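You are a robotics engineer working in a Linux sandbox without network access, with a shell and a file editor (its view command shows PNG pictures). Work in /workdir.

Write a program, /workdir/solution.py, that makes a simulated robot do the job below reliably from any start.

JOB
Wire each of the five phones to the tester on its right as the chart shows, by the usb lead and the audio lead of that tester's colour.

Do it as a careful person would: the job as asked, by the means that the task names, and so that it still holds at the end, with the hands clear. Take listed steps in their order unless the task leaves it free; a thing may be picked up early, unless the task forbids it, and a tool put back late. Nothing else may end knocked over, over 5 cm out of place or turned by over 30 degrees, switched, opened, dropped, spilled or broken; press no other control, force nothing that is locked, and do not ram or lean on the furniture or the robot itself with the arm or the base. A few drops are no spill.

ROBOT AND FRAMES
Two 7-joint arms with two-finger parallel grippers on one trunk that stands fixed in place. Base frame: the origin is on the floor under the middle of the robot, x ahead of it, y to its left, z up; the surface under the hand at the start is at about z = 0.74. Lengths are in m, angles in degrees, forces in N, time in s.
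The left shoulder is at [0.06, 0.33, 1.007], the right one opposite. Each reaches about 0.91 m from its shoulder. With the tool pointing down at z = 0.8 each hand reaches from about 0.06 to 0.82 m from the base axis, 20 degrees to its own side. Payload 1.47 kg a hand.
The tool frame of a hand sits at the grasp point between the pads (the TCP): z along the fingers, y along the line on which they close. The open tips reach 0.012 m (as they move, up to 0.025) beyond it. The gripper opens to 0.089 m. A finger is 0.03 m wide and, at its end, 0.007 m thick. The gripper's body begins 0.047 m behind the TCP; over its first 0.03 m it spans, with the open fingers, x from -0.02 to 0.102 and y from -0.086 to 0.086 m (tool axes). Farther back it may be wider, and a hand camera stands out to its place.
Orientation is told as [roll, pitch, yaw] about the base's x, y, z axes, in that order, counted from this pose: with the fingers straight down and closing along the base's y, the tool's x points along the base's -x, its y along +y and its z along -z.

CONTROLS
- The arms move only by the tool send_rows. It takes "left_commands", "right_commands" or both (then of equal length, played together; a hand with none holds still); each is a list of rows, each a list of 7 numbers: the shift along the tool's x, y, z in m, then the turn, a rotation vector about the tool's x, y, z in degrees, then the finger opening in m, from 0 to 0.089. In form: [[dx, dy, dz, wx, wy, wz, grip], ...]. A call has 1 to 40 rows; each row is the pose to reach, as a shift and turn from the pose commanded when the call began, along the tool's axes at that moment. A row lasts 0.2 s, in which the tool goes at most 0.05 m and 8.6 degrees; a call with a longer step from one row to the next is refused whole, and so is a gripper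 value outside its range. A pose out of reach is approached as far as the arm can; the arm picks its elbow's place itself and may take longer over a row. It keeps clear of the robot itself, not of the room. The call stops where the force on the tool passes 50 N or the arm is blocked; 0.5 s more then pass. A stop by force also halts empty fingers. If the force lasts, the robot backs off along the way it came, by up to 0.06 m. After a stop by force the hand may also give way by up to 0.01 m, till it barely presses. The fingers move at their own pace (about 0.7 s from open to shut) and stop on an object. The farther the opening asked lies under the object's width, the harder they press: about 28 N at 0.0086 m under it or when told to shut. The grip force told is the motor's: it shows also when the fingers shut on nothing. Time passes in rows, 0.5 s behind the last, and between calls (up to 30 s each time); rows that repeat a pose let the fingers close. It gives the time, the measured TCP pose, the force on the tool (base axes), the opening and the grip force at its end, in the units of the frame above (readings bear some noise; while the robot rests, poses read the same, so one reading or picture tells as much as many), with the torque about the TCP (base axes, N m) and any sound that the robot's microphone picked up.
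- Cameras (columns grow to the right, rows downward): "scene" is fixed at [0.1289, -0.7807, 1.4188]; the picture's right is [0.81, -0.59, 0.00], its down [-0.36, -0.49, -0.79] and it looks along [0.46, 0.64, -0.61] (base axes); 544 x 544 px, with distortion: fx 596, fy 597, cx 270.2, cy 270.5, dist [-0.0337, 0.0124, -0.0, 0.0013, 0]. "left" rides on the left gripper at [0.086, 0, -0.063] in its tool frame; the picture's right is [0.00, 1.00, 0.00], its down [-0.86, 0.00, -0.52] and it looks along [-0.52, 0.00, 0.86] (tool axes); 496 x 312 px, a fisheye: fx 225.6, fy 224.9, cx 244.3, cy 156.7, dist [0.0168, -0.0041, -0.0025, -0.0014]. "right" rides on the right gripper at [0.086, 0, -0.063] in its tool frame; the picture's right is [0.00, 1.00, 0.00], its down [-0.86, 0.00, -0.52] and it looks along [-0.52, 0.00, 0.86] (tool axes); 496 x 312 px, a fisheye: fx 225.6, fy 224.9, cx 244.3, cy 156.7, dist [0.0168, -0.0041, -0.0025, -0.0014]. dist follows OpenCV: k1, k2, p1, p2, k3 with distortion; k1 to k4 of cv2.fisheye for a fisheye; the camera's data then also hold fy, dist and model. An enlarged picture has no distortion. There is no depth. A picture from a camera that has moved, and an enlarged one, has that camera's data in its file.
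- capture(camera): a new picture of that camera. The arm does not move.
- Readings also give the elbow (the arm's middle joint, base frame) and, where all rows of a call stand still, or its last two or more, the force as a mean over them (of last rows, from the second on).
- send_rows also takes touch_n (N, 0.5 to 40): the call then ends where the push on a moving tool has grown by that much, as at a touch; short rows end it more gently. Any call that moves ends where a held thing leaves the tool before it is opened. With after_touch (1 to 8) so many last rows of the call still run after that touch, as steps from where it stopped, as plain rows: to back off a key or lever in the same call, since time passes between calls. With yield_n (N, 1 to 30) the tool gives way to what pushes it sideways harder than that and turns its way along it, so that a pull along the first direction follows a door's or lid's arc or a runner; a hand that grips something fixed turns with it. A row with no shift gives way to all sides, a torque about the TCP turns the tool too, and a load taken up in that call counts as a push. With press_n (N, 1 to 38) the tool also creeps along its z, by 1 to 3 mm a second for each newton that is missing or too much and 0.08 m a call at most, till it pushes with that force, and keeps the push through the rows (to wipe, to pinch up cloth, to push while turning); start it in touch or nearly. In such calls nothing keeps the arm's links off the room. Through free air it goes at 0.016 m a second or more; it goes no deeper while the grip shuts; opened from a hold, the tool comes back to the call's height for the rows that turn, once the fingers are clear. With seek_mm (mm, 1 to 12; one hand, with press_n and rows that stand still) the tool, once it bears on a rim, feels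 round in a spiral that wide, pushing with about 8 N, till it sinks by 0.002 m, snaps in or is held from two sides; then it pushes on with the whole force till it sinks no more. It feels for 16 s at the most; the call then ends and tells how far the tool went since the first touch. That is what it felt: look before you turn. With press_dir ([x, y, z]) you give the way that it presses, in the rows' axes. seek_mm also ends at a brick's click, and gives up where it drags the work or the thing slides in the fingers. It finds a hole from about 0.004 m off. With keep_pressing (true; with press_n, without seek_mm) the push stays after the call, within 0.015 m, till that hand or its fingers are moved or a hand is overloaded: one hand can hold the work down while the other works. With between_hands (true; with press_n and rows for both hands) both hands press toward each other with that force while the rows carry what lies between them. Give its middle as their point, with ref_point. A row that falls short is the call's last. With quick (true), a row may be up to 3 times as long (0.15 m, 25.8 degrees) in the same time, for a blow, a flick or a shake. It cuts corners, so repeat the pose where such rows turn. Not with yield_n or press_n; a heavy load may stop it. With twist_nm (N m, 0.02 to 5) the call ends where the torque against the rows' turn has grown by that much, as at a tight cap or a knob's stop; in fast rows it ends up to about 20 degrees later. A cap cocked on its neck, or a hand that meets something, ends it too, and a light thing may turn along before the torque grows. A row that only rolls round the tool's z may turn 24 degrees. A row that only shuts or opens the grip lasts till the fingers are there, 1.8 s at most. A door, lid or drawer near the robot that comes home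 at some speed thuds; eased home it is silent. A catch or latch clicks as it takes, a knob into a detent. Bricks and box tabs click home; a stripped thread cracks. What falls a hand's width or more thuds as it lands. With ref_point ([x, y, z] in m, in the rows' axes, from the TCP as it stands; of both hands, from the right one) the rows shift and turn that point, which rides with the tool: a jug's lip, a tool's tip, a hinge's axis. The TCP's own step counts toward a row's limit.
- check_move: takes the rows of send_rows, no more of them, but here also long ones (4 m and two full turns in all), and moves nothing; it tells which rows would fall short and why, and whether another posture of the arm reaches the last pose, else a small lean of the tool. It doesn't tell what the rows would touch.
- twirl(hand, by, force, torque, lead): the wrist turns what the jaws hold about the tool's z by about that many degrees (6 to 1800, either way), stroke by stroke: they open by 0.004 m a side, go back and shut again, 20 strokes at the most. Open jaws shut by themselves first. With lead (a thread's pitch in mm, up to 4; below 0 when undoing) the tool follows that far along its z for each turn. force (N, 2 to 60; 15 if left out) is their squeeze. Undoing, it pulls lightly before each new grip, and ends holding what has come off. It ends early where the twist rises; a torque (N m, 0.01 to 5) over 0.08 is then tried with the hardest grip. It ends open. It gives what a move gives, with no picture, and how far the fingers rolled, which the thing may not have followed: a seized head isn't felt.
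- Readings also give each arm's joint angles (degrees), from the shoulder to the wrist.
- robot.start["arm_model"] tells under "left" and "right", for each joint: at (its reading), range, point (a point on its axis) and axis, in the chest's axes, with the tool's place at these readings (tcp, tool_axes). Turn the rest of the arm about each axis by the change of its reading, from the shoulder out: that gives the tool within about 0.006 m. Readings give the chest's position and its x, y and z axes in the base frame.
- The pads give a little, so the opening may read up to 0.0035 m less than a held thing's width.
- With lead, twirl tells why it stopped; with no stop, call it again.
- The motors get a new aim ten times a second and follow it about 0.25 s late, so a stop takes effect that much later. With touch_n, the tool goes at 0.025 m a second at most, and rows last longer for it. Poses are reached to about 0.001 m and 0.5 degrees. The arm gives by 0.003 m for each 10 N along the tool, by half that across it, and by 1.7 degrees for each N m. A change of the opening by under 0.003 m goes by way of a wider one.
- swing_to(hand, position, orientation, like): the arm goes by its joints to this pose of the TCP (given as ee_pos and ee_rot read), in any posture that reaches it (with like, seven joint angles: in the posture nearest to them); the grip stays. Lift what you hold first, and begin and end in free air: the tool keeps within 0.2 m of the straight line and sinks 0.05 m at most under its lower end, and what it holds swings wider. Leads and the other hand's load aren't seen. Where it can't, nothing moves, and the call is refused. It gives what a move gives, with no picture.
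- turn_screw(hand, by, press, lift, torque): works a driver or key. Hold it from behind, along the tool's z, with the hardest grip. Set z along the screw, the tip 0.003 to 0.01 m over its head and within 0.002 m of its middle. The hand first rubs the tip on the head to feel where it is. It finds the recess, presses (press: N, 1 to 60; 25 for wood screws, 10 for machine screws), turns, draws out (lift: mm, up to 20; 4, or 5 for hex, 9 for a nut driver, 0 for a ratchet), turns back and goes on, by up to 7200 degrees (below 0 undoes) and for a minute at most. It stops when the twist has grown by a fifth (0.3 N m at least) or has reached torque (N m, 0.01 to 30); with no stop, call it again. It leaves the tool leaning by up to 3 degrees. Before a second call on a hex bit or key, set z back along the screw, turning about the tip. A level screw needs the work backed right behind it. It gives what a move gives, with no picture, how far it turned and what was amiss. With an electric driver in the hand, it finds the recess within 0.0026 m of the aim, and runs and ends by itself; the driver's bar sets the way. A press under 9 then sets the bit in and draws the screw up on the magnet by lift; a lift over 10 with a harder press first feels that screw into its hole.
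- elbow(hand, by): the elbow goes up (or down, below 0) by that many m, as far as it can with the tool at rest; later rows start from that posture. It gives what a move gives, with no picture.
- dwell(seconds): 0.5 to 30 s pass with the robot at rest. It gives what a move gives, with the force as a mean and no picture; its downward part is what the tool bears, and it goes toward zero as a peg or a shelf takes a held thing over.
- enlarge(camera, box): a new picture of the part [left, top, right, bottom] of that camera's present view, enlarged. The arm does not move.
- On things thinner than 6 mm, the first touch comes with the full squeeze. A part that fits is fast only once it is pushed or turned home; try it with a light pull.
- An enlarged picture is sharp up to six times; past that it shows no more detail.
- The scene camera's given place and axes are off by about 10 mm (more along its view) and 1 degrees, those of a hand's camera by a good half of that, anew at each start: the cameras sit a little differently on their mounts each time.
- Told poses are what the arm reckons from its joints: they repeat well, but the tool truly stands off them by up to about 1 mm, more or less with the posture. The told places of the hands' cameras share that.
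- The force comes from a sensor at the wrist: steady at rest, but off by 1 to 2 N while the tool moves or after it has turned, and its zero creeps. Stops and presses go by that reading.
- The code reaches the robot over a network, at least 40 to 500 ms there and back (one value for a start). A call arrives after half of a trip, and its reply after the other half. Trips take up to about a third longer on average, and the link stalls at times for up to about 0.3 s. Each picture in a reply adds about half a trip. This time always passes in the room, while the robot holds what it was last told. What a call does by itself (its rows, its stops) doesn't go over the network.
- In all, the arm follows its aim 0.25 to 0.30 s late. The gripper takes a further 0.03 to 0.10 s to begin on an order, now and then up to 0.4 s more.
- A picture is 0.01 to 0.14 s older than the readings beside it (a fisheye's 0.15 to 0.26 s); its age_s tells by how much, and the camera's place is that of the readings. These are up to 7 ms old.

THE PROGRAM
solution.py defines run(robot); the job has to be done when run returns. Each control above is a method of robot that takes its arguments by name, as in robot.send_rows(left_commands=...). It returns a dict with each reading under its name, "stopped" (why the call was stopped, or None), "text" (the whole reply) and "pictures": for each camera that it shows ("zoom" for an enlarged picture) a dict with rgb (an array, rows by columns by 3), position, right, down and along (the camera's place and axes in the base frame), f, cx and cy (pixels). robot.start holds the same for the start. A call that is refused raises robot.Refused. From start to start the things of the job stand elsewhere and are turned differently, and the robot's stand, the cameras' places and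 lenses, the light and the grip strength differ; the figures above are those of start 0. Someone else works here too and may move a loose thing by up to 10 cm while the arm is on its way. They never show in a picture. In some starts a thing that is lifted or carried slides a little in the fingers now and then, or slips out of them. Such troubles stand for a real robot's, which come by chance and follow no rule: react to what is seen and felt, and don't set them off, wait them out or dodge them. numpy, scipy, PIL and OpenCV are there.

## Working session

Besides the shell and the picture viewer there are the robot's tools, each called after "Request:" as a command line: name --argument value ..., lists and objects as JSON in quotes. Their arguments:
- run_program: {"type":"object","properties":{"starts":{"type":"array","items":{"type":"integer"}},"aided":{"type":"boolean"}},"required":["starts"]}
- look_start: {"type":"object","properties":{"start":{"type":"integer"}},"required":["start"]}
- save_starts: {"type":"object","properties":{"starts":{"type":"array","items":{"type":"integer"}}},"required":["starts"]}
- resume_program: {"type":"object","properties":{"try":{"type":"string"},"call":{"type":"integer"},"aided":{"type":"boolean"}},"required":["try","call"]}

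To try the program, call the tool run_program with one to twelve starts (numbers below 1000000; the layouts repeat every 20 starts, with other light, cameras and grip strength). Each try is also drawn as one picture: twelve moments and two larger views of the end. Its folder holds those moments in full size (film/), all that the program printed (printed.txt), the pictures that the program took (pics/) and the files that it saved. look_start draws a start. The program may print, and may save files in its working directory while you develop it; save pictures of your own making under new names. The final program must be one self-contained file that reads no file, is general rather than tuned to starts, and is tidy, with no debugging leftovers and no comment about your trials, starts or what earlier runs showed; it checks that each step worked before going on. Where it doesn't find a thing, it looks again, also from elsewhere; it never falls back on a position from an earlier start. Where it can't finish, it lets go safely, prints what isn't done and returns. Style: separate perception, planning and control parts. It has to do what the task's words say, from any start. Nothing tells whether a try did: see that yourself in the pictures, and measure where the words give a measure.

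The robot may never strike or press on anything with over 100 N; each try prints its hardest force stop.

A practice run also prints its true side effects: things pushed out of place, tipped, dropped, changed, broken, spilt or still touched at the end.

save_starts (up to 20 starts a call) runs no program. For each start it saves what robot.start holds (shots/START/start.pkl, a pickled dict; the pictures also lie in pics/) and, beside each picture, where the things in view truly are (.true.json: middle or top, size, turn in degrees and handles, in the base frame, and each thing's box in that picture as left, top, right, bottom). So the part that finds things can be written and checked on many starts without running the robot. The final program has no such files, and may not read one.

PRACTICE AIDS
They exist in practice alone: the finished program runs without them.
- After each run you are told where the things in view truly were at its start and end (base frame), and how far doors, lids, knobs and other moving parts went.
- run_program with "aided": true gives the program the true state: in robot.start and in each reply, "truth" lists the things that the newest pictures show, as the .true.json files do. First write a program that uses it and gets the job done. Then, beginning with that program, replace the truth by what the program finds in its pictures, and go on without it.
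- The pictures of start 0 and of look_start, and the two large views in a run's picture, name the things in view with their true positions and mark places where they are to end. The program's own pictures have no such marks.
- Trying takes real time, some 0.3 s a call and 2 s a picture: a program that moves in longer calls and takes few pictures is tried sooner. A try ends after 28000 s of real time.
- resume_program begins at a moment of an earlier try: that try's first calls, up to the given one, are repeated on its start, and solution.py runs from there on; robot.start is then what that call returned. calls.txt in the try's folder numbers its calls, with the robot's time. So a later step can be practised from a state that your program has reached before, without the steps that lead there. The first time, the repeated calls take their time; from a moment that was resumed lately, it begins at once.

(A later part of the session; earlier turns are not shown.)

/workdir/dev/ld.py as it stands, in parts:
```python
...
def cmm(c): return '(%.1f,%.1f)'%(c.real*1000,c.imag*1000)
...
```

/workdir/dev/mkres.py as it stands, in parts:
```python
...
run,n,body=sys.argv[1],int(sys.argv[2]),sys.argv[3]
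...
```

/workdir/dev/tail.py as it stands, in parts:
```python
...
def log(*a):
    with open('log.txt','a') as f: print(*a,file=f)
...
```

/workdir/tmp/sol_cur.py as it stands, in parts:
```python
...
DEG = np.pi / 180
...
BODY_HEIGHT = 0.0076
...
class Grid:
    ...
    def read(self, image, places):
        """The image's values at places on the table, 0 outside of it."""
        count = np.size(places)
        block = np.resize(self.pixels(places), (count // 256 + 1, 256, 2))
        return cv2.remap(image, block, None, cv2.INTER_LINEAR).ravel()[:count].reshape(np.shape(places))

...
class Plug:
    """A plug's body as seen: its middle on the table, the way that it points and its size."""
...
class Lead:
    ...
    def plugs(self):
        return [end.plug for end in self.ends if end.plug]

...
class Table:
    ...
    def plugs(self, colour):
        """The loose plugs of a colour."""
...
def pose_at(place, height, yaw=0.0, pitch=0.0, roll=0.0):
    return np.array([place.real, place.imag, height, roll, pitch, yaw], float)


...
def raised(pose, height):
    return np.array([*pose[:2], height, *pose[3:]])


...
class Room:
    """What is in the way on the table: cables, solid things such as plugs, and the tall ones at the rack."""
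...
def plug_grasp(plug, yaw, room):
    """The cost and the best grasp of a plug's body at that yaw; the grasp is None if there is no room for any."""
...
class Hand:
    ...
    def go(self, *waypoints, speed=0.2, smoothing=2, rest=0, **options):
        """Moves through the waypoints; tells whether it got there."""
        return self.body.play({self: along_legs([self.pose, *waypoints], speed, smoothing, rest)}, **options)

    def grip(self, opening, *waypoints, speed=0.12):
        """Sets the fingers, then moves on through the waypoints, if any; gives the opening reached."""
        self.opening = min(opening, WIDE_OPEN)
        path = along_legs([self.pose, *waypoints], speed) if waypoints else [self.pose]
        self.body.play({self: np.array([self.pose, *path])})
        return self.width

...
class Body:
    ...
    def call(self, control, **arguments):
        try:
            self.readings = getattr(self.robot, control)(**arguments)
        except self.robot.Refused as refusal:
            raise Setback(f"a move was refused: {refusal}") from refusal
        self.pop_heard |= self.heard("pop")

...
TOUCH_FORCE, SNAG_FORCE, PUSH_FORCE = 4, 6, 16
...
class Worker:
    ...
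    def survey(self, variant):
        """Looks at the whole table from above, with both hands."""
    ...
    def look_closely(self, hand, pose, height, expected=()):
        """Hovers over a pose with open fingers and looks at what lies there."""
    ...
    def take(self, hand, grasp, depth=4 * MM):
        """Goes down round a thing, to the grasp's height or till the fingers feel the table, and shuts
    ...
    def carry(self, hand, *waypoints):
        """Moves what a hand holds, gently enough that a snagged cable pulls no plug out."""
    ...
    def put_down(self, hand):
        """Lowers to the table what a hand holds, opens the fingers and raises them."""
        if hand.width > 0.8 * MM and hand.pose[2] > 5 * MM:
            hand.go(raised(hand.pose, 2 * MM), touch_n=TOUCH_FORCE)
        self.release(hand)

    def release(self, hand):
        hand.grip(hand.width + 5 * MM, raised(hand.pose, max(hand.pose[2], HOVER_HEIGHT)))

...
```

```bash
cd /workdir && cat src/30_leads.py && cat dev/b_roll.py && cat dev/mkres.py && cat dev/mk.sh dev/tail.py dev/main1.py
```

```text
# ======================================================================================
# Perception: plugs and cables
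# ======================================================================================

TRACE_STEP = 4 * MM


@dataclass(eq=False)
class Plug:
    """A plug's body as seen: its middle on the table, the way that it points and its size."""
    colour: str
    middle: complex
    yaw: float
    length: float
    width: float
    misfit: float = 0.0

    def at(self, offsets):
        return self.middle + offsets * heading(self.yaw)

    @property
    def front(self):
        return self.at(self.length / 2)

    @property
    def tail(self):
        return self.at(-self.length / 2 - RELIEF_LENGTH)

    def unlikeness(self, kind):
        """How badly its size fits that kind, lying flat or on its side, in mm."""
        shape = PLUGS[kind]
        across = min(abs(self.width - shape.width), abs(self.width - BODY_HEIGHT) + 1.5 * MM)
        return (across + 0.4 * abs(self.length - shape.length)) / MM

    @property
    def kind(self):
        return min(PLUGS, key=self.unlikeness)

    def outline(self, margin=0.0):
        return self.at(rectangle(-self.length / 2 - margin, self.length / 2 + margin, self.width / 2 + margin))

    def pin_outline(self):
        shape = PLUGS[self.kind]
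        return self.at(rectangle(0, self.length / 2 + shape.pin_length, shape.mouth[0]))


def outside_of_plug(offsets, length, width, slant):
    """How far offsets lie outside of the outline of a rounded body and its sleeve, seen at a slant."""
    ahead, left = offsets.real, np.abs(offsets.imag)
    sweep = slant * BODY_HEIGHT / 3
    normal = 1j * heading(np.angle(slant))
    body = reduce(np.maximum, [np.abs(ahead) - length / 2 - abs(sweep.real), left - width / 2 - abs(sweep.imag),
                               np.abs((offsets / normal).real) - abs(normal.real) * length / 2 - abs(normal.imag) * width / 2])
    radius = np.interp(ahead, [-length / 2 - RELIEF_LENGTH, -length / 2], [2 * MM, SLEEVE_RADIUS])
    return np.minimum(body, np.maximum(left - radius * np.hypot(1, slant.imag), ahead))


def fit_plug(patch, guess):
    """Fits the outline of a plug to its colour in the patch. Other cables may cover it or lie beside it."""
    window = Grid(-0.021 - 0.014j, 0.022 + 0.0141j, 0.7 * MM)
    places = guess.at(window.places)
    own, other = own_and_other([patch.grid.read(strength, places) for strength in patch.strengths], guess.colour)
    trusted = np.maximum(1 - 2 * cv2.dilate(other, disc(1)), 0) * patch.grid.read(patch.seen, places)
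    slant = patch.slant(guess.middle) / heading(guess.yaw)

    def misfits(values, softness):
        outside = outside_of_plug((window.places - under(values)) / heading(values[2]), *values[3:], slant)
        gap = own - (0.5 - 0.5 * np.tanh(outside / softness))
        weights = trusted / (1 + (gap > 0) * np.square(np.square(np.maximum(outside, 0) / (2.5 * softness))))
        return np.append(gap * weights, (values[3:] - [0.023, 0.012]) / (4 * MM))

    values = np.array([0, 0, 0, guess.length, guess.width])
    for softness in (1.3 * MM, 0.7 * MM):
        fit = least_squares(misfits, values, x_scale=[MM, MM, 0.1, MM, MM], args=(softness,), max_nfev=10, ftol=3e-3)
        values = fit.x
    inside = outside_of_plug((window.places - under(values)) / heading(values[2]), *values[3:], slant) < 0
    misfit = np.sqrt(2 * fit.cost / (trusted[inside].sum() + 1)) + 0.3 * (1 - np.sum(own[inside]) / (inside.sum() + 1))
    return Plug(guess.colour, guess.at(under(values)), wrap(guess.yaw + values[2]), *values[3:], misfit)


def plug_guesses(grid, strengths, colour):
    """Rough plugs, the likeliest first: thick spots of a colour with a cable behind and none around."""
    own, other = own_and_other(strengths, colour)
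    other = cv2.dilate(other, disc(grid.cells(1 * MM)))
    bridged = np.maximum(own, np.minimum(cv2.morphologyEx(own, cv2.MORPH_CLOSE, disc(grid.cells(3.5 * MM))), other))
    thickness = cv2.distanceTransform((bridged > 0.5).astype(np.uint8), cv2.DIST_L2, 3) * grid.cell
    stride = grid.cells(1.6 * MM)
    middles = grid.places[::stride, ::stride][thickness[::stride, ::stride] > 3.1 * MM]
    middles = middles[::1 + len(middles) // 800]
    if not len(middles):
        return []
    maybe_own = np.maximum(bridged, 0.6 * other)
    yaws, widths = np.arange(0, 2 * np.pi, 12 * DEG), (0.0095, 0.015)
    aheads, sides = np.array([-9, -4.5, 0, 4.5, 9]) * MM, np.array([-1, 1])
    scores = []
    for width in widths:
        parts = [(1.0, maybe_own, lattice(aheads, sides * (width / 2 - 1.5 * MM))),
                 (0.5, maybe_own, lattice([-0.016, -0.019, -0.022], [0])),
                 (-0.5, own, lattice(aheads, sides * (width / 2 + 4 * MM))),
                 (-0.4, own, lattice([0.0175], [-0.003, 0, 0.003])),
                 (-0.3, own, lattice([-0.019], sides * 0.006))]
        scores.append(sum(weight * grid.read(image, middles[:, None, None] + np.outer(heading(yaws), offsets)).mean(axis=-1)
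                          for weight, image, offsets in parts))
    scores, guesses = np.array(scores), []
    while scores.max() > 0.9 and len(guesses) < 8:
        which, where, way = np.unravel_index(np.argmax(scores), scores.shape)
        guesses.append(Plug(colour, middles[where], yaws[way], 0.023, widths[which]))
        offsets = (middles - middles[where]) / heading(yaws[way])
        scores[:, (np.abs(offsets.real) < 0.018) & (np.abs(offsets.imag) < 0.008)] = 0
    return guesses


def trace_cable(grid, ridge, start, yaw, ends=()):
    """Follows a cable from a start by a beam search. For each plug of ends that a cable of the right
    length can reach, and under None for the best open path, gives (share of it seen, path)."""
    turns = np.array([0, -6, 6, -14, 14, -26, 26]) * DEG
    places, ways, scores = np.array([start]), heading([yaw]), np.zeros(1)
    history, results = [], {}

    def path_to(index):
        path = []
        for earlier, parents in reversed(history):
            path.append(earlier[index])
            index = parents[index]
        return np.array([start, *path[::-1]])

    for count in range(1, round(1.08 * CABLE_LENGTH / TRACE_STEP) + 1):
        ways = ways[:, None] * heading(turns)
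        gains = grid.read(ridge, places[:, None, None] + ways[..., None] * [TRACE_STEP / 2, TRACE_STEP]).mean(axis=-1)
        scores = (scores[:, None] + gains - 1.2 * turns ** 2).ravel()
        places, ways = (places[:, None] + TRACE_STEP * ways).ravel(), ways.ravel()
        order = np.argsort(-scores)
        cells = np.round(places / (2.5 * MM))
        keys = 1e6 * cells.real + 1e2 * cells.imag + np.round(np.angle(ways) / (15 * DEG))
        kept = order[np.sort(np.unique(keys[order], return_index=True)[1])[:200]]
        places, ways, scores = places[kept], ways[kept], scores[kept]
        history.append((places, kept // len(turns)))
        length = count * TRACE_STEP
        if count == round(0.88 * CABLE_LENGTH / TRACE_STEP):
            results[None] = scores[0] / count, path_to(0)
        for end in ends if length > 0.82 * CABLE_LENGTH else []:
            misses = np.abs((places - end.tail) / (3 * MM)) ** 2 + np.abs((ways - heading(end.yaw)) / 0.5) ** 2
            shares = (scores - misses - ((length - CABLE_LENGTH) / 0.015) ** 2) / count
            if shares.max() > results.get(end, (0.5,))[0]:
                results[end] = shares.max(), path_to(shares.argmax())
    return results


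@dataclass(eq=False)
class End:
    """A loose end of a lead: its socket, its plug if that is seen, and its cable's path from there on in even steps."""
    socket: Socket
    plug: Plug = None
    path: np.ndarray = None


@dataclass(eq=False)
class Lead:
    """A lead that is not yet fully plugged in."""
    ends: list
    whole: bool             # whether its cable is followed all the way from one loose plug to the other

    @property
    def key(self):
        return self.ends[0].socket.key

    @property
    def colour(self):
        return self.ends[0].socket.colour

    @property
    def half_wired(self):
        return len(self.ends) == 1

    @property
    def plugs(self):
        return [end.plug for end in self.ends if end.plug]

    @property
    def paths(self):
        return [end.path for end in self.ends if end.path is not None]

    @cached_property
    def course(self):
        """Places in small steps all along its cable and its plugs."""
        cables = [np.interp(np.arange(0, len(path) - 1, 0.4), range(len(path)), path) for path in self.paths]
        return np.concatenate([*cables[:1 if self.whole else 2], *(np.linspace(plug.tail, plug.front, 20) for plug in self.plugs)])


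class Table:
    """What some views show of the leads on the table."""

    def __init__(self, views, grid, height=BODY_HEIGHT / 2, expected=()):
        """The expected plugs are sought first, where they were last seen."""
        self.grid, self.expected = grid, expected
        self.patches = [Patch(view, grid, height) for view in views]
        self.strengths = np.zeros((len(COLOURS), *grid.shape), np.float32)
        nearest = np.full(grid.shape, np.inf)
        for patch in self.patches:
            aside = np.abs(grid.places[0].imag - patch.eye.imag)
            better = (cv2.erode(patch.seen, disc(3)) > 0.99) & (aside < nearest)
            np.copyto(self.strengths, patch.strengths, where=better)
            np.copyto(nearest, aside, where=better)
        self.found = {}

    def plugs(self, colour):
        """The loose plugs of a colour."""
        if colour not in self.found:
            plugs, expected = [], [plug for plug in self.expected if plug.colour == colour]
            for guess in expected + plug_guesses(self.grid, self.strengths, colour):
                corners = guess.at(lattice([-0.022, 0.018], [-0.012, 0.012]))
                plug = fit_plug(max(self.patches, key=lambda patch: self.grid.read(patch.seen, corners).sum()
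                                    - abs(patch.slant(guess.middle))), guess)
                is_new = all(abs(plug.middle - other.middle) > 7 * MM for other in plugs)
                on_table = abs(plug.middle.imag) < TABLE_HALF_WIDTH + 0.02
                if is_new and on_table and plug.misfit < 0.45 and plug.unlikeness(plug.kind) < 4 + 3 * (guess in expected):
                    plugs.append(plug)
            self.found[colour] = plugs
        return self.found[colour]

    def ridge(self, colour):
        """High along the middle of that colour's cables, and fair where they may be hidden or out of sight."""
        own, other = own_and_other(self.strengths, colour)
        hidden = np.maximum(other, self.grid.places.real < TABLE_FRONT - 0.06)
        return cv2.GaussianBlur(np.maximum(own, 0.55 * hidden), (0, 0), 0.7 * MM / self.grid.cell)

    def leads(self, colour, sockets, seated):
        """The leads of a colour that have open sockets; the plugs seen are shared out by size and cable."""
        groups = [group for name in WIRING
                  if (group := [socket for socket in sockets if socket.key == (colour, name) and socket not in seated])]
        if not groups:
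            return []
        plugs, ridge = self.plugs(colour)[:6], self.ridge(colour)
        traces = {plug: trace_cable(self.grid, ridge, plug.tail, plug.yaw + np.pi, set(plugs) - {plug}) for plug in plugs}

        def readings(sockets):
            for pair in product([None, *plugs], repeat=len(sockets)):
                seen = [plug for plug in pair if plug]
                if len(set(seen)) < len(seen):
                    continue
                links = [(*traces[one][other], one) for one in seen for other in seen if other in traces[one]]
                if links:
                    share, path, start = max(links, key=lambda link: link[0])
                    paths = {plug: path if plug is start else path[::-1] for plug in seen}
                else:
                    share = max((traces[plug][None][0] for plug in seen), default=0.6)
                    paths = {plug: traces[plug][None][1] for plug in seen}
                cost = 25 * (0.8 - share) + sum(plug.unlikeness(socket.kind) + 3 * plug.misfit if plug else 8
                                                for plug, socket in zip(pair, sockets))
                if len(seen) == 2:
                    cost += 4 * (not links) + 0.5 * (seen[0].middle.imag < seen[1].middle.imag)
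                yield cost, Lead([End(socket, plug, paths.get(plug)) for socket, plug in zip(sockets, pair)], bool(links))

        def shares_no_plug(choice):
            seen = [plug for _, lead in choice for plug in lead.plugs]
            return len(set(seen)) == len(seen)

        choices = filter(shares_no_plug, product(*(list(readings(group)) for group in groups)))
        leads = [lead for _, lead in min(choices, key=lambda choice: sum(cost for cost, _ in choice))]
        for lead in leads:
            if lead.half_wired and not lead.plugs:
                lead.ends[0].path = self.path_to_rack(next(socket for socket in seated if socket.key == lead.key))
        return leads

    def path_to_rack(self, socket):
        """The path of the cable that hangs from a socket, from its far end on, or None."""
        tail = complex(-PLUGS[socket.kind].length - RELIEF_LENGTH, socket.left)
        slant = min((patch.slant(tail) for patch in self.patches), key=abs)
        start = tail + slant * (SOCKET_HEIGHT - BODY_HEIGHT / 2)
        share, path = trace_cable(self.grid, self.ridge(socket.colour), start, np.pi)[None]
        return path[::-1] if share > 0.55 else None

    def cover(self, colour, places):
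        """How strongly other colours show, instead of this one, at these places."""
        own, other = own_and_other([self.grid.read(strength, places) for strength in self.strengths], colour)
        return other * (own < 0.4)


def find_cable_again(table, colour, piece):
    """The small shift at which a piece of cable shows in another view, or None."""
    shifts = lattice(*[np.arange(-0.008, 0.0081, 0.0005)] * 2)
    shares = table.grid.read(table.ridge(colour), shifts[:, None] + piece).mean(axis=1) - 8 * np.abs(shifts)
    return shifts[shares.argmax()] if shares.max() > 0.62 else None


def patch_before_rack(view, point):
    """What a view shows round a point before the face, in the level plane through it."""
    low, high = under(point) - 0.045 - 0.02j, under(point) + 0.026 + 0.02j
    return Patch(view, Grid(low, complex(min(high.real, -3 * MM), high.imag), 0.3 * MM), point[2])


def find_held_plug(view, socket, front):
    """The middle of the front of a held plug's body, which should be about that point, and the angle by
    which it points down; None if it is not seen. A plug that points down looks shorter; it was taken
    with its lowest edge on the table. The sleeve tells where it is sideways, as no finger hides that."""
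    shape, patch = PLUGS[socket.kind], patch_before_rack(view, front)
    plug = fit_plug(patch, Plug(socket.colour, under(front) - shape.length / 2, 0.0, shape.length, shape.width))
    if plug.length < shape.held_length - 2 * MM:    # it may reach farther ahead than it was sought
        plug = fit_plug(patch, replace(plug, middle=plug.at((shape.held_length - plug.length) / 2), length=shape.held_length))
    rear = plug.at(-plug.length / 2)
    log('fit', cmm(plug.front - under(front)), 'yaw %.1f %.1fx%.1f m%.2f' % (plug.yaw / DEG, plug.length * 1e3, plug.width * 1e3, plug.misfit))  #DBG
    if plug.misfit > 0.5 or abs(plug.front - under(front)) > 0.016:
        return None

    slant, droops = patch.slant(rear).real, np.arange(-12, 45, 0.5) * DEG
    sines, cosines = np.sin(droops), np.cos(droops)
    changes = ((shape.length - 2 * EDGE_RADIUS) * (cosines - 1 - slant * sines)
               + (BODY_HEIGHT - 2 * EDGE_RADIUS) * (sines + slant * (cosines - 1)))
    best = np.argmin(np.abs(shape.held_length + changes - plug.length))
    rises = np.maximum(shape.pin_length * sines + (shape.mouth[1] - BODY_HEIGHT / 2) * cosines, -shape.length * sines)
    rise = max(rises[best], 0)

    lefts = front[1] + np.arange(-25, 26) * 0.2 * MM
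    sleeve = lattice(rear.real - slant * BODY_HEIGHT / 3 - np.arange(1, 5) * MM, lefts).reshape(4, -1)
    weights = np.clip(patch.grid.read(patch.strengths[COLOURS.index(socket.colour)], sleeve).mean(axis=0) - 0.2, 1e-6, None)
    ahead = plug.front.real - rise * patch.slant(plug.front).real
    return np.array([ahead, np.average(lefts, weights=weights), front[2] + rise]), droops[best]


def seat_gap(view, socket):
    """How far the plug in a socket stands out from where a seated one ends, or None if there is none."""
    shape, patch = PLUGS[socket.kind], patch_before_rack(view, socket.point)
    rear, step = complex(-shape.seated_length, socket.left), 0.25 * MM
    aheads, lefts = np.arange(0.008, -0.012, -step), np.arange(-0.012, 0.012, step)
    own = patch.grid.read(patch.strengths[COLOURS.index(socket.colour)], rear + lattice(aheads, lefts))
    widths = own.reshape(len(aheads), -1).sum(axis=1) * step
    body = np.median(widths[:16])
    if body < 0.7 * shape.width:
        return None
    end = aheads[np.argmax(widths < body - 0.3 * (shape.width - 2 * SLEEVE_RADIUS))]
    return -end - patch.slant(rear).real * BODY_HEIGHT / 3
def trial(w,robot):
    hand=w.body.hands['right']; plug=Plug('purple',-0.1225-0.247j,0.0,0.026,0.0076)
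    def see(plug):
        t=w.look_closely(hand,pose_at(plug.middle-0.005,0,0),BODY_HEIGHT/2,[plug])
        plug=min(t.plugs('purple'),key=lambda p:abs(p.middle-plug.middle))
        log('close',cmm(plug.middle),round(plug.yaw/DEG),'%.1fx%.1f'%(plug.length*1e3,plug.width*1e3)); return plug
    plug=see(plug)
    for way,travel in [(1,0.018),(1,0.036),(1,0.052),(-1,0.036),(-1,0.052)]:
        yaw=plug.yaw-np.pi/2
        start=plug.at(-1j*way*0.012)
        hand.opening=1*MM
        hand.go(pose_at(start,HOVER_HEIGHT,yaw),pose_at(start,0.02,yaw),speed=0.08,rest=1)
        hand.go(pose_at(start,0.004,yaw),speed=0.01,smoothing=1,touch_n=3)
        hand.pose=hand.measured_pose()
        for k in range(int(round(travel/0.009))):
            hand.go(pose_at(under(hand.pose)+1j*way*0.009*heading(plug.yaw),hand.pose[2],yaw),speed=0.004,smoothing=1,press_n=3)
            hand.pose=hand.measured_pose()
        hand.go(raised(hand.pose,0.03),speed=0.02)
        plug=see(replace(plug,middle=plug.at(1j*way*travel/2)))
# usage: mkres.py RUN SURVEY body.py : builds solution.py that resumes at the survey; body defines trial(w, robot)
import sys,os,re; sys.path.insert(0,'dev')
from ld import *
run,n,body=sys.argv[1],int(sys.argv[2]),sys.argv[3]
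rack,shots,fitted=lp(sorted(glob.glob(f'runs/{run}/cal*.pkl'))[-1])
seated=lp(f'runs/{run}/survey{n:02d}.pkl')[1]
colours=eval(re.findall(r"^rack .*(\['.*\])\)",open(f'runs/{run}/log.txt').read(),re.M)[-1])
calls=[l.split() for l in open(f'runs/{run}/calls.txt')]; names=[c[3] for c in calls]
firsts=[i for i in range(1,len(names)-4) if names[i:i+4]==['enlarge']*4 and names[i-1]!='enlarge']
main=f'''
class _Proxy:
    def __init__(s,robot):
        s._r=robot; pics={{}}
        for side in SIDES: r=robot.capture(camera=side); pics[side]=r['pictures'][side]
        s.start={{**robot.start,'pictures':pics}}
    def __getattr__(s,k): return getattr(s._r,k)
def run(robot):
    w=Worker(_Proxy(robot))
    fitted={{{', '.join(f"'{k}':(Frame(np.array({f.origin.tolist()}),{float(f.yaw)}),np.array({e.tolist()}))" for k,(f,e) in fitted.items())}}}
    sockets=sockets_of({colours})
    w.progress,w.arms=Progress(sockets),[Arm(side,fitted['left'][0]) for side in SIDES]
    w.progress.seated={{s for s in sockets if (s.colour,s.lead,s.device) in {[(s.colour,s.lead,s.device) for s in seated]}}}
    for h in w.hands: h.use_frame(*fitted[h.side])
    w.set_up=lambda:None
    trial(w,robot)
'''
open('solution.py','w').write(src()+open('dev/tail.py').read()+open(body).read()+main)
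print('resume',run,'call',calls[firsts[n-1]-1])
#!/bin/bash
cd /workdir && cat src/*.py dev/tail.py dev/${1:-main1}.py > solution.py && python3 -c "import ast;ast.parse(open('solution.py').read())" && (python3 -m pyflakes solution.py 2>/dev/null || true)
import pickle as _pk, time as _tm, collections as _co
_n=_co.Counter(); _t0=_tm.time()
np.set_printoptions(suppress=True,precision=4,linewidth=250)
def log(*a):
    with open('log.txt','a') as f: print(*a,file=f)
def save(name,x):
    def plain(o):
        if isinstance(o,View): return dict(_='View',picture=o.picture,position=o.position,axes=o.axes)
        if isinstance(o,(Plug,Socket,Frame)): return dict(_=type(o).__name__,**o.__dict__)
        if isinstance(o,(list,tuple,set)): return [plain(i) for i in o]
        if isinstance(o,dict) and 'rgb' not in o: return {k:plain(v) for k,v in o.items()}
        return o
    _n[name]+=1; _pk.dump(plain(x),open('%s%02d.pkl'%(name,_n[name]),'wb')); log('saved',name,_n[name],'wall %.0f'%(_tm.time()-_t0))
def mm(p):
    p=np.array(p,float); return '['+' '.join(['%.1f'%(v*1000) for v in p[:3]]+['%.1f'%(v/DEG) for v in p[3:]])+']'
def cmm(c): return '(%.1f,%.1f)'%(c.real*1000,c.imag*1000)
def short(s):
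    k=s.end.socket; return k.colour[0]+k.lead[0]+k.device[0]+'/'+s.arm.side[0]+(('r' if s.flight else 'b' if s.width>0.005 else 'P' if s.landing.real<-0.175 else 'c') if isinstance(s,Move) else '')
import os
_run=run
def run(robot):
    try: _run(robot)
    finally:
        L=open('log.txt').read().split('\n')
        print('wall %.0f cpu %.0f'%(_tm.time()-_t0,_tm.process_time()),'moves',sum(l.startswith('move') for l in L),'seeks',sum(l.startswith('seek') for l in L),'setbacks',sum(l.startswith('SETBACK') for l in L))
```

```bash
cd /workdir && python3 dev/an.py '019_start92' | head -60; cat dev/sv.py | head -40; grep -n "^leads" runs/019_start92/log.txt | cut -c1-400 | head -30
```

```text
== 019_start92: [s1 16 bap/rr] pup/rr pap/rr [s4 8 pat/r] pap/r~1 [s6 8 pup/rr] [s7 2 pup/r p-18 !HIGH] [s8 2 put/r !GONE] [s9 5 pup/r p-18 !HIGH] [s10 6 put/r !GONE] [s11 9 pup/r p-18 !HIGH] [s12 9 put/r p3] pup/rb [s14 -18 pup/r p0 !SIDE] [s15 -15 pup/r p0 !SIDE] [s16 -13 pup/r !SIDE] [s17 -8 pup/r p0 !SIDE] pup/rb [s19 12 gup/rr] bap/r bat/r bup/rr [s23 14 yap/lP] gat/r gap/l [s26 20 yup/lr] rap/lr [s28 13 rat/l PUSH-F[-1.1]] rap/l rup/lr yup/l [s32 -19 yut/l p0 DROOP5] yap/lr [s34 1 yat/l !GONE] yap/l~0 yat/l~-3 [s37 9 rup/lr] [s38 15 rup/lr] rut/l~4 [s40 -18 rup/l p-7 !MISS] rup/l~-3 [s42 24 gup/rr] but/r~-11 [s44 -18 bup/r p0 !HIGH] [s45 -14 bup/r p-5 !HIGH] [s46 -11 bup/r p-14 DROOP25 PUSH-F[-14.2] SEEK-F[-10.4] !NOTIN] bup/rb bup/r [s49 3 gup/l p-5 DROOP6] gut/lc gut/r [s52 NONE] [s53 NONE] [s54 NONE GAPS purple small None wide -0.1 audio 0.1 audio 0.1 GAPS purple small None GAPS purple small None]
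# usage: sv.py run n1 n2 a-b ...  : top-down true-colour mosaics of surveys; run may be '017:42'; '@v,hw' zooms on a part
import sys; sys.path.insert(0,'dev')
from ld import *
def mosaic(views,v0=0,hw=0.45,cell=0.0014,u0=-0.36,u1=0.0):
    g=Grid(complex(u0,v0-hw),complex(u1,v0+hw-1e-6),cell); out=np.zeros((*g.shape,3),np.uint8); near=np.full(g.shape,9.)
    for v in views:
        P=above(g.places,0.002); im=np.moveaxis(v.sample(P,[cv2.GaussianBlur(v.rgb,(0,0),0.5)[...,i].copy() for i in range(3)]),0,-1)
        d=np.abs(g.places.imag-v.position[1])+1e-3*np.abs(g.places.imag-under(v.position+0.35*v.axes[:,2]).imag); b=v.shows(P)&(d<near); out[b]=im[b]; near[b]=d[b]
    return out[::-1,::-1].copy()
if __name__=='__main__':
    ims=[]; run=None; v0,hw=0,0.45
    for a in sys.argv[1:]:
        if 'start' in a: run=a; continue
        if ':' in a: run=a.replace(':','_start'); continue
        if a[0]=='@': v0,hw=map(float,a[1:].split(',')); continue
        r=list(map(int,a.split('-')))
        for n in range(r[0],r[-1]+1):
            d=lp(f'runs/{run}/survey{n:02d}.pkl'); im=mosaic(d[0],v0,hw); cv2.putText(im,run[9:]+':s%d'%n,(4,im.shape[0]-6),0,0.5,(255,0,255),1); ims.append(np.pad(im,((0,3),(0,3),(0,0))))
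    w=max(i.shape[1] for i in ims); ims=[np.pad(i,((0,0),(0,w-i.shape[1]),(0,0))) for i in ims]; c=min(1950//w,len(ims))
    while len(ims)%c: ims.append(ims[0]*0)
    cv2.imwrite('tmp/a.png',np.vstack([np.hstack(ims[i:i+c]) for i in range(0,len(ims),c)])[:,:,::-1])
30:leads []
46:leads [('ba', [('(-123.1,-101.0)', -11), ('(-114.2,-170.1)', 8)])]
62:leads [('ba', [('(-123.3,-100.9)', -11), ('(-114.3,-170.1)', 8)]), ('pu', [('(-78.0,-332.6)', -11), ('(-93.3,-362.7)', 35)])]
78:leads [('ba', [('(-123.1,-100.5)', -11), ('(-114.1,-169.8)', 8)]), ('pu', [('(-77.6,-332.4)', -12), ('(-93.0,-362.5)', 35)]), ('pa', [('(-82.5,-212.9)', -3), ('(-80.4,-284.5)', 11)])]
99:leads [('ba', [('(-123.2,-100.8)', -11), ('(-114.2,-170.0)', 8)]), ('pu', [('(-78.0,-332.5)', -11), ('(-93.3,-362.5)', 35)]), ('pa', [('(-78.1,-217.7)', 40)])]
124:leads [('ba', [('(-123.2,-100.7)', -11), ('(-114.3,-169.9)', 8)]), ('pu', [('(-78.0,-332.5)', -11), ('(-93.5,-362.6)', 35)])]
140:leads [('ba', [('(-123.1,-100.7)', -11), ('(-114.1,-169.9)', 8)]), ('pu', [('(-151.0,-266.9)', -82), ('(-99.1,-361.4)', -14)])]
156:leads [('ba', [('(-123.4,-100.7)', -11), ('(-114.5,-169.9)', 8)]), ('pu', [('(-148.4,-271.1)', -71), ('(-99.5,-361.3)', -15)])]
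165:leads [('ba', [('(-123.1,-100.6)', -11), ('(-114.2,-169.8)', 8)]), ('pu', [('(-148.1,-271.2)', -71), ('(-99.2,-361.3)', -14)])]
181:leads [('ba', [('(-122.9,-101.1)', -11), ('(-114.0,-170.2)', 8)]), ('pu', [('(-148.0,-272.3)', -66), ('(-99.0,-361.6)', -14)])]
190:leads [('ba', [('(-123.1,-100.7)', -11), ('(-114.1,-169.9)', 8)]), ('pu', [('(-148.0,-272.1)', -66), ('(-99.1,-361.3)', -14)])]
206:leads [('ba', [('(-123.0,-100.8)', -11), ('(-114.0,-169.9)', 8)]), ('pu', [('(-141.3,-270.8)', -62), ('(-99.1,-361.2)', -14)])]
231:leads [('ba', [('(-123.0,-100.8)', -11), ('(-114.1,-170.0)', 8)]), ('pu', [('(-125.7,-264.6)', -27)])]
246:leads [('ba', [('(-122.9,-100.8)', -11), ('(-113.9,-169.9)', 8)]), ('pu', [('(-123.6,-247.3)', 1)])]
265:leads [('ba', [('(-123.1,-101.0)', -11), ('(-114.2,-170.2)', 8)]), ('pu', [('(-61.4,-282.0)', -20)])]
284:leads [('ba', [('(-122.9,-100.9)', -11), ('(-114.0,-170.1)', 8)]), ('pu', [('(-61.8,-285.2)', -17)])]
300:leads [('ba', [('(-123.1,-100.8)', -11), ('(-114.2,-170.0)', 8)]), ('pu', [('(-61.0,-281.3)', -26)])]
319:leads [('ba', [('(-122.9,-100.8)', -11), ('(-114.0,-170.0)', 8)]), ('pu', [('(-66.4,-283.1)', -18)])]
334:leads [('ba', [('(-123.1,-100.9)', -11), ('(-114.2,-170.1)', 8)]), ('pu', [('(-66.4,-293.1)', -8)])]
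351:leads [('gu', [('(-104.2,39.7)', 9), ('(-123.1,-62.7)', 12)]), ('ba', [('(-124.4,-94.7)', -3), ('(-114.2,-170.2)', 8)]), ('pu', [('(-66.4,-293.3)', -8)])]
373:leads [('gu', [('(-104.4,39.7)', 10), ('(-123.4,-59.1)', 12)]), ('ba', [('(-96.2,-188.1)', -24)]), ('pu', [('(-66.4,-293.0)', -8)])]
394:leads [('gu', [('(-104.6,39.5)', 10), ('(-123.5,-59.4)', 11)]), ('pu', [('(-66.4,-293.0)', -8)])]
411:leads [('gu', [('(-150.8,-117.8)', 78), ('(-34.5,-184.6)', 63)]), ('bu', [('(-108.2,-122.5)', 2), ('(-95.9,-224.9)', 9)]), ('pu', [('(-66.4,-293.0)', -8)])]
428:leads [('ya', [('(-227.6,62.5)', 3), ('(-220.3,18.0)', 0)]), ('gu', [('(-150.5,-118.1)', 77), ('(-34.1,-184.9)', 63)]), ('bu', [('(-107.8,-122.8)', 1), ('(-95.6,-225.1)', 9)]), ('pu', [('(-66.2,-293.2)', -8)])]
450:leads [('ya', [('(-182.6,3.5)', -24), ('(-208.7,-1.8)', -5)]), ('gu', [('(-150.8,-117.8)', 78), ('(-34.5,-184.6)', 63)]), ('ga', [('(-89.4,121.5)', 55)]), ('bu', [('(-108.2,-122.5)', 1), ('(-95.9,-224.9)', 9)]), ('pu', [('(-0.0,-352.5)', 0)])]
472:leads [('ya', [('(-182.6,3.3)', -24), ('(-208.6,-2.1)', -5)]), ('gu', [('(-150.7,-118.0)', 77), ('(-34.3,-184.9)', 62)]), ('bu', [('(-108.1,-122.7)', 1), ('(-95.8,-225.1)', 9)]), ('pu', [('(-66.2,-293.1)', -8)])]
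488:leads [('yu', [('(-97.1,122.2)', -12), ('(-92.0,39.2)', -7)]), ('ya', [('(-182.6,3.6)', -24), ('(-208.5,-2.2)', -5)]), ('gu', [('(-150.6,-118.1)', 78), ('(-34.3,-184.9)', 63)]), ('bu', [('(-108.1,-122.8)', 1), ('(-95.7,-225.2)', 9)]), ('pu', [('(0.3,-352.3)', 1)])]
504:leads [('ra', [('(-76.1,370.6)', 1), ('(-76.3,268.5)', 3)]), ('yu', [('(-97.0,122.3)', -12), ('(-91.9,39.1)', -8)]), ('ya', [('(-182.5,3.6)', -24), ('(-208.6,-2.1)', -5)]), ('gu', [('(-150.6,-118.0)', 77), ('(-34.3,-184.9)', 63)]), ('bu', [('(-108.0,-122.7)', 2), ('(-95.7,-225.1)', 9)]), ('pu', [('(0.3,-352.3)', 1)])]
530:leads [('ra', [('(-71.9,370.5)', 21)]), ('yu', [('(-97.2,122.2)', -12), ('(-92.1,39.2)', -8)]), ('ya', [('(-182.6,3.6)', -24), ('(-208.5,-2.1)', -5)]), ('gu', [('(-150.6,-118.0)', 78), ('(-34.3,-184.8)', 62)]), ('bu', [('(-108.0,-122.7)', 1), ('(-95.7,-225.1)', 9)]), ('pu', [('(0.0,-352.4)', 0)])]
551:leads [('yu', [('(-97.0,122.3)', -12), ('(-91.8,39.4)', -7)]), ('ya', [('(-182.4,3.6)', -24), ('(-208.5,-2.1)', -5)]), ('gu', [('(-150.6,-118.0)', 78), ('(-34.3,-184.8)', 62)]), ('bu', [('(-108.1,-122.8)', 1), ('(-95.8,-225.1)', 9)]), ('pu', [('(-66.3,-293.2)', -8)])]
```

```bash
cd /workdir && python3 dev/sv.py 019:92 @-0.3,0.15 1-3 6-8 12-19
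```

```text
(no output)
```

View /workdir/tmp/a.png

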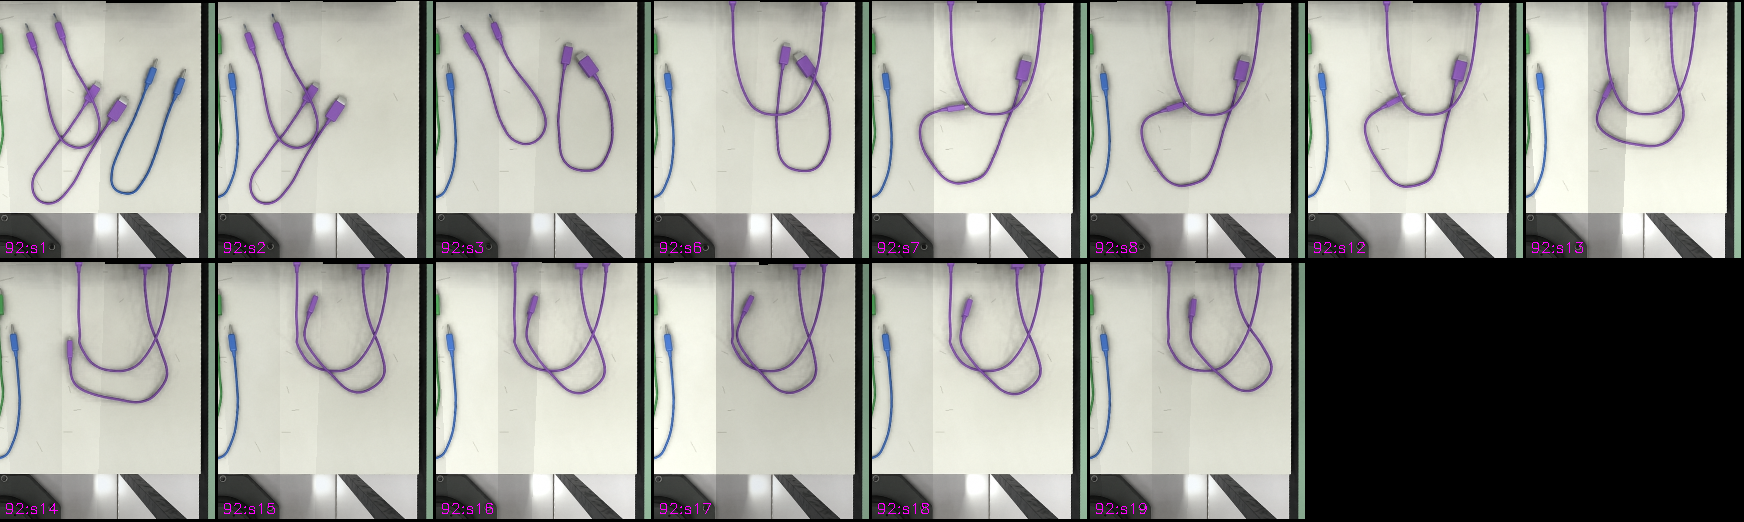

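```bash
cd /workdir && cat > dev/b_hang.py <<'EOF'
def trial(w,robot):
    hand=w.body.hands['right']; plug=Plug('purple',-0.1225-0.247j,0.0,0.026,0.0076)
    def see(plug):
        t=w.look_closely(hand,pose_at(plug.middle-0.005,0,0),BODY_HEIGHT/2,[plug])
        plug=min(t.plugs('purple'),key=lambda p:abs(p.middle-plug.middle))
        log('close',cmm(plug.middle),round(plug.yaw/DEG),'%.1fx%.1f'%(plug.length*1e3,plug.width*1e3)); return plug,t
    plug,t=see(plug)
    goal=-0.09-0.225j
    for height,pitch,roll in [(0.2,0,0),(0.22,25,-35),(0.22,25,35)]:
        room=Room(t,w.progress.seated)
        grasp=plug_grasp(plug,plug.yaw,room)[1]
        width=w.take(hand,grasp); log('width',width)
        if width>0.0095: w.release(hand); break
        w.carry(hand,raised(hand.pose,0.046),pose_at(-0.08-0.29j,height,0,pitch*DEG))
        w.body.call('dwell',seconds=2)
        robot.enlarge(camera='scene',box=[270,130,544,404])
        hand.go(pose_at(goal,0.046,0,0,roll*DEG),speed=0.05)
        robot.enlarge(camera='scene',box=[270,130,544,404])
        hand.go(raised(hand.pose,0.002),touch_n=TOUCH_FORCE)
        hand.grip(0.02,raised(hand.pose,0.075))
        plug,t=see(replace(plug,middle=goal+0.005,yaw=0))
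    w.survey(0)
EOF
python3 dev/mkres.py 019_start92 14 dev/b_hang.py
```

```text
resume 019_start92 call ['213', '448.3', 's', 'send_rows']
```

Request:
resume_program --try "019_start92" --call 213

```text
start 92: the program crashed; ended at 463 s after 9 calls; force stops 0; side effects: tr purple charging lead phone is still touched; picture: runs/024_start92/film.png
truly, at the start (base frame, m): red charging lead middle [0.534, 0.235, 0.745]; red small usb plug middle [0.633, 0.234, 0.744], turned -104.0 degrees; red wide usb plug middle [0.623, 0.193, 0.744], turned -104.0 degrees; red audio lead middle [0.46, 0.241, 0.742]; red audio plug middle [0.545, 0.3, 0.744], turned -67.0 degrees; red audio plug middle [0.56, 0.264, 0.744], turned -67.0 degrees; yellow charging lead middle [0.504, 0.317, 0.743]; yellow small usb plug middle [0.574, 0.389, 0.744], turned -57.0 degrees; yellow wide usb plug middle [0.596, 0.353, 0.744], turned -58.0 degrees; yellow audio lead middle [0.554, 0.03, 0.742]; yellow audio plug middle [0.651, 0.064, 0.744], turned -83.0 degrees; yellow audio plug middle [0.657, 0.023, 0.744], turned -83.0 degrees; green charging lead middle [0.541, -0.12, 0.742]; green small usb plug middle [0.638, -0.097, 0.744], turned -88.0 degrees; green wide usb plug middle [0.64, -0.139, 0.744], turned -88.0 degrees; green audio lead middle [0.503, 0.163, 0.742]
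truly, at the end (base frame, m): red charging lead middle [0.534, 0.235, 0.745]; red small usb plug middle [0.633, 0.234, 0.744], turned -104.0 degrees; red wide usb plug middle [0.623, 0.193, 0.744], turned -104.0 degrees; red audio lead middle [0.46, 0.241, 0.742]; red audio plug middle [0.545, 0.3, 0.744], turned -67.0 degrees; red audio plug middle [0.56, 0.264, 0.744], turned -67.0 degrees; yellow charging lead middle [0.504, 0.317, 0.743]; yellow small usb plug middle [0.574, 0.389, 0.744], turned -57.0 degrees; yellow wide usb plug middle [0.596, 0.353, 0.744], turned -58.0 degrees; yellow audio lead middle [0.554, 0.03, 0.742]; yellow audio plug middle [0.651, 0.064, 0.744], turned -83.0 degrees; yellow audio plug middle [0.657, 0.023, 0.744], turned -83.0 degrees; green charging lead middle [0.541, -0.12, 0.742]; green small usb plug middle [0.638, -0.096, 0.744], turned -90.0 degrees; green wide usb plug middle [0.64, -0.139, 0.744], turned -88.0 degrees; green audio lead middle [0.503, 0.163, 0.742]
Traceback (most recent call last):
  File "solution.py", line 1968, in run
    trial(w,robot)
    ~~~~~^^^^^^^^^
  File "solution.py", line 1944, in trial
    w.carry(hand,raised(hand.pose,0.046),pose_at(-0.08-0.29j,height,0,pitch*DEG))
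    ~~~~~~~^^^^^^^^^^^^^^^^^^^^^^^^^^^^^^^^^^^^^^^^^^^^^^^^^^^^^^^^^^^^^^^^^^^^^^
  File "solution.py", line 1704, in carry
    raise Setback("the lead is caught or has slipped")
<run_path>.Setback: the lead is caught or has slipped
```

```bash
cd /workdir && cut -c1-260 runs/024_start92/log.txt
```

```text
    r 451.5 9 [-127.5 -247.0 75.0 0.0 0.0 0.0] err [0.4 0.1 -0.1 0.0 -0.3 0.0] F [-0.1  0.   0.1] w 59.7 [ -47   38   65  112  -42   57 -142] e1.22   
    l 451.5 9 [-282.2 432.1 300.0 0.0 0.0 20.0] err [-0.5 -0.0 -0.1 -0.1 -0.1 -0.2] F [ 0.4 -1.2  0. ] w 88.7 [-113   51  126  117  -39   96 -140] e1.22   
saved close 1 wall 6
close (-122.7,-247.0) 0 26.0x7.7
    r 454.3 8 [-127.7 -247.0 8.0 0.0 0.0 0.5] err [0.4 0.2 -0.1 0.2 0.1 -0.0] F [-0.1 -0.1  0.3] w 24.4 [ -41   44   57  113  -48   51 -139] e1.20   
    r 455.7 3 [-127.7 -247.0 3.0 0.0 0.0 0.5] err [-0.2 -0.1 0.2 0.2 0.1 -0.0] F [ 0.2 -0.1  0.2] w 24.4 [ -41   44   56  113  -49   50 -139] e1.20   
    r 457.0 2 [-127.7 -247.0 3.0 0.0 0.0 0.5] err [-0.3 -0.2 0.4 0.2 0.1 -0.0] F [-0.4 -0.3  0.1] w 7.5 [ -41   44   56  113  -49   50 -139] e1.20   
width 0.0075
    r 457.9 1 [-127.7 -247.0 7.0 0.0 0.0 0.5] err [0.1 -0.5 0.6 0.2 0.1 -0.1] F [-0.3 -0.4 -0.5] w 7.5 [ -42   44   56  113  -48   51 -139] e1.20   
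    r 463.3 22 [-80.0 -290.0 200.0 0.0 0.0 0.0] err [-28.5 26.1 -94.0 0.2 0.1 0.4] F [-0.4  0.3 -0.4] w 7.5 [ -48   38   66  106  -39   62 -147] e1.23 stopped in row 12 (right hand): the force on the tool changed by as much as was asked; the commanded pose now
```

```bash
cd /workdir && tail -1 runs/024_start92/log.txt; ls runs/024_start92/film; tail -3 runs/024_start92/calls.txt
```

```text
    r 463.3 22 [-80.0 -290.0 200.0 0.0 0.0 0.0] err [-28.5 26.1 -94.0 0.2 0.1 0.4] F [-0.4  0.3 -0.4] w 7.5 [ -48   38   66  106  -39   62 -147] e1.23 stopped in row 12 (right hand): the force on the tool changed by as much as was asked; the commanded pose now   
00_446s.png
01_446s.png
02_446s.png
03_446s.png
04_446s.png
05_446s.png
06_463s.png
07_463s.png
08_463s.png
09_463s.png
10_463s.png
11_463s.png
220 457.0 s send_rows
221 457.9 s send_rows
222 463.3 s send_rows
```

View /workdir/runs/024_start92/film.png

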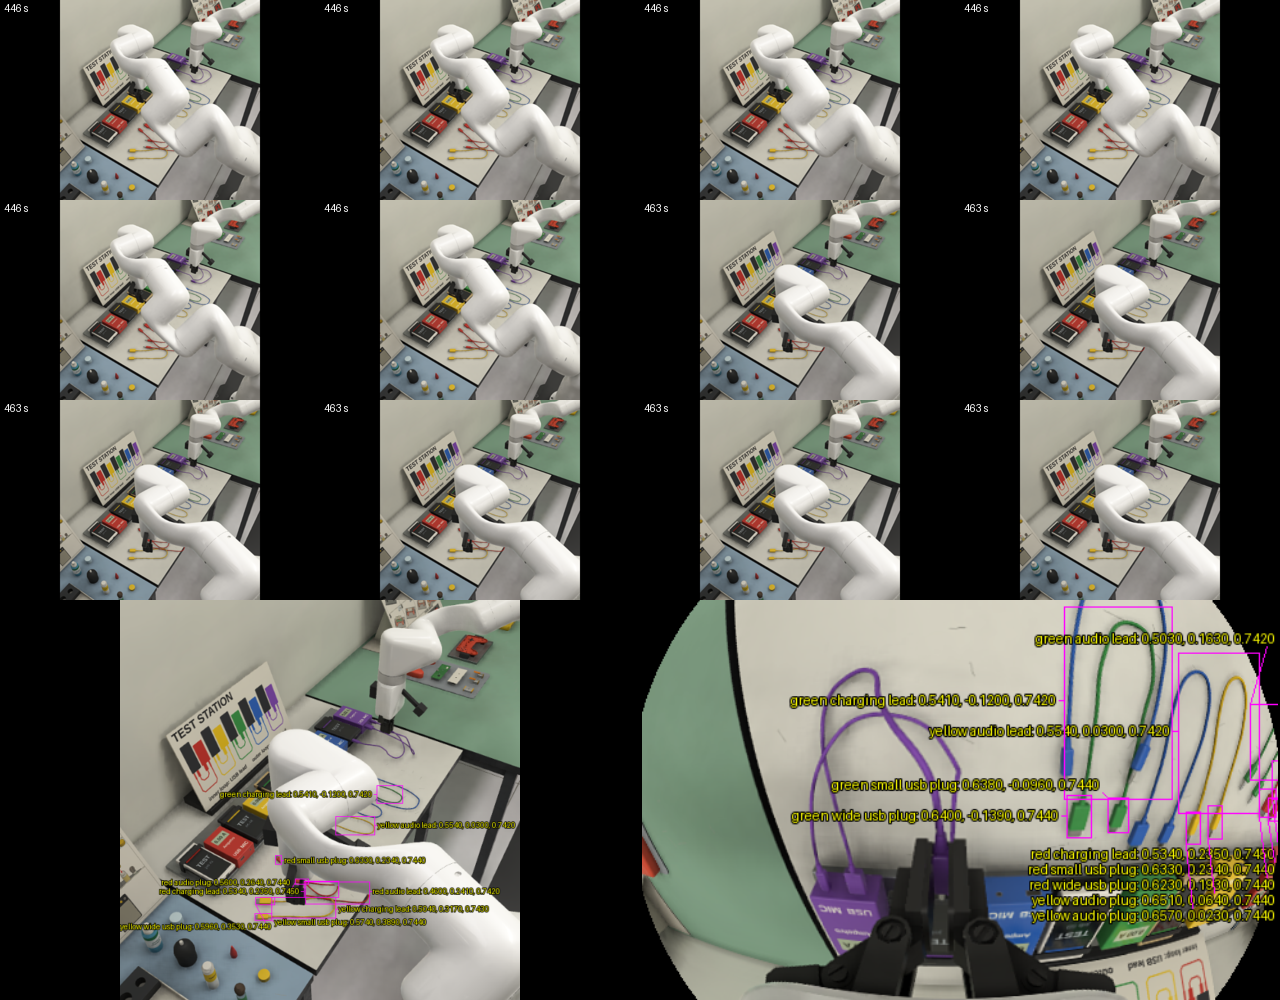

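```bash
cd /workdir && python3 - <<'EOF'
s=open('dev/b_hang.py').read()
s=s.replace("""    for height,pitch,roll in""","""    grasp=plug_grasp(plug,plug.yaw,Room(t,w.progress.seated))[1]; w.take(hand,grasp)
    w.carry(hand,raised(hand.pose,0.046),pose_at(-0.075-0.3j,0.046)); w.put_down(hand)
    plug,t=see(replace(plug,middle=-0.07-0.3j,yaw=0)); goal=-0.075-0.3j
    for height,pitch,roll in""").replace("w.carry(hand,raised(hand.pose,0.046),pose_at(-0.08-0.29j,height,0,pitch*DEG))","hand.go(raised(hand.pose,0.046),pose_at(-0.08-0.31j,height,0,pitch*DEG),speed=0.05,touch_n=SNAG_FORCE)")
open('dev/b_hang.py','w').write(s)
EOF
python3 dev/mkres.py 019_start92 14 dev/b_hang.py
```

```text
resume 019_start92 call ['213', '448.3', 's', 'send_rows']
```

Request:
resume_program --try "019_start92" --call 213

```text
start 92: the program crashed; ended at 462 s after 9 calls; force stops 0; side effects: tr purple charging lead phone is still touched; tr purple audio lead is still touched; picture: runs/025_start92/film.png
truly, at the start (base frame, m): red charging lead middle [0.534, 0.235, 0.745]; red small usb plug middle [0.633, 0.234, 0.744], turned -104.0 degrees; red wide usb plug middle [0.623, 0.193, 0.744], turned -104.0 degrees; red audio lead middle [0.46, 0.241, 0.742]; red audio plug middle [0.545, 0.3, 0.744], turned -67.0 degrees; red audio plug middle [0.56, 0.264, 0.744], turned -67.0 degrees; yellow charging lead middle [0.504, 0.317, 0.743]; yellow small usb plug middle [0.574, 0.389, 0.744], turned -57.0 degrees; yellow wide usb plug middle [0.596, 0.353, 0.744], turned -58.0 degrees; yellow audio lead middle [0.554, 0.03, 0.742]; yellow audio plug middle [0.651, 0.064, 0.744], turned -83.0 degrees; yellow audio plug middle [0.657, 0.023, 0.744],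 turned -83.0 degrees; green charging lead middle [0.541, -0.12, 0.742]; green small usb plug middle [0.638, -0.097, 0.744], turned -88.0 degrees; green wide usb plug middle [0.64, -0.139, 0.744], turned -88.0 degrees; green audio lead middle [0.503, 0.163, 0.742]
truly, at the end (base frame, m): red charging lead middle [0.534, 0.235, 0.745]; red small usb plug middle [0.633, 0.234, 0.744], turned -104.0 degrees; red wide usb plug middle [0.623, 0.193, 0.744], turned -104.0 degrees; red audio lead middle [0.46, 0.241, 0.742]; red audio plug middle [0.545, 0.3, 0.744], turned -67.0 degrees; red audio plug middle [0.56, 0.264, 0.744], turned -67.0 degrees; yellow charging lead middle [0.504, 0.317, 0.743]; yellow small usb plug middle [0.574, 0.389, 0.744], turned -57.0 degrees; yellow wide usb plug middle [0.596, 0.353, 0.744], turned -58.0 degrees; yellow audio lead middle [0.554, 0.03, 0.742]; yellow audio plug middle [0.651, 0.064, 0.744], turned -83.0 degrees; yellow audio plug middle [0.657, 0.023, 0.744], turned -83.0 degrees; green charging lead middle [0.541, -0.12, 0.742]; green small usb plug middle [0.638, -0.096, 0.744], turned -90.0 degrees; green wide usb plug middle [0.64, -0.139, 0.744], turned -88.0 degrees; green audio lead middle [0.503, 0.163, 0.742]
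Traceback (most recent call last):
  File "solution.py", line 1971, in run
    trial(w,robot)
    ~~~~~^^^^^^^^^
  File "solution.py", line 1940, in trial
    w.carry(hand,raised(hand.pose,0.046),pose_at(-0.075-0.3j,0.046)); w.put_down(hand)
    ~~~~~~~^^^^^^^^^^^^^^^^^^^^^^^^^^^^^^^^^^^^^^^^^^^^^^^^^^^^^^^^^
  File "solution.py", line 1704, in carry
    raise Setback("the lead is caught or has slipped")
<run_path>.Setback: the lead is caught or has slipped
```

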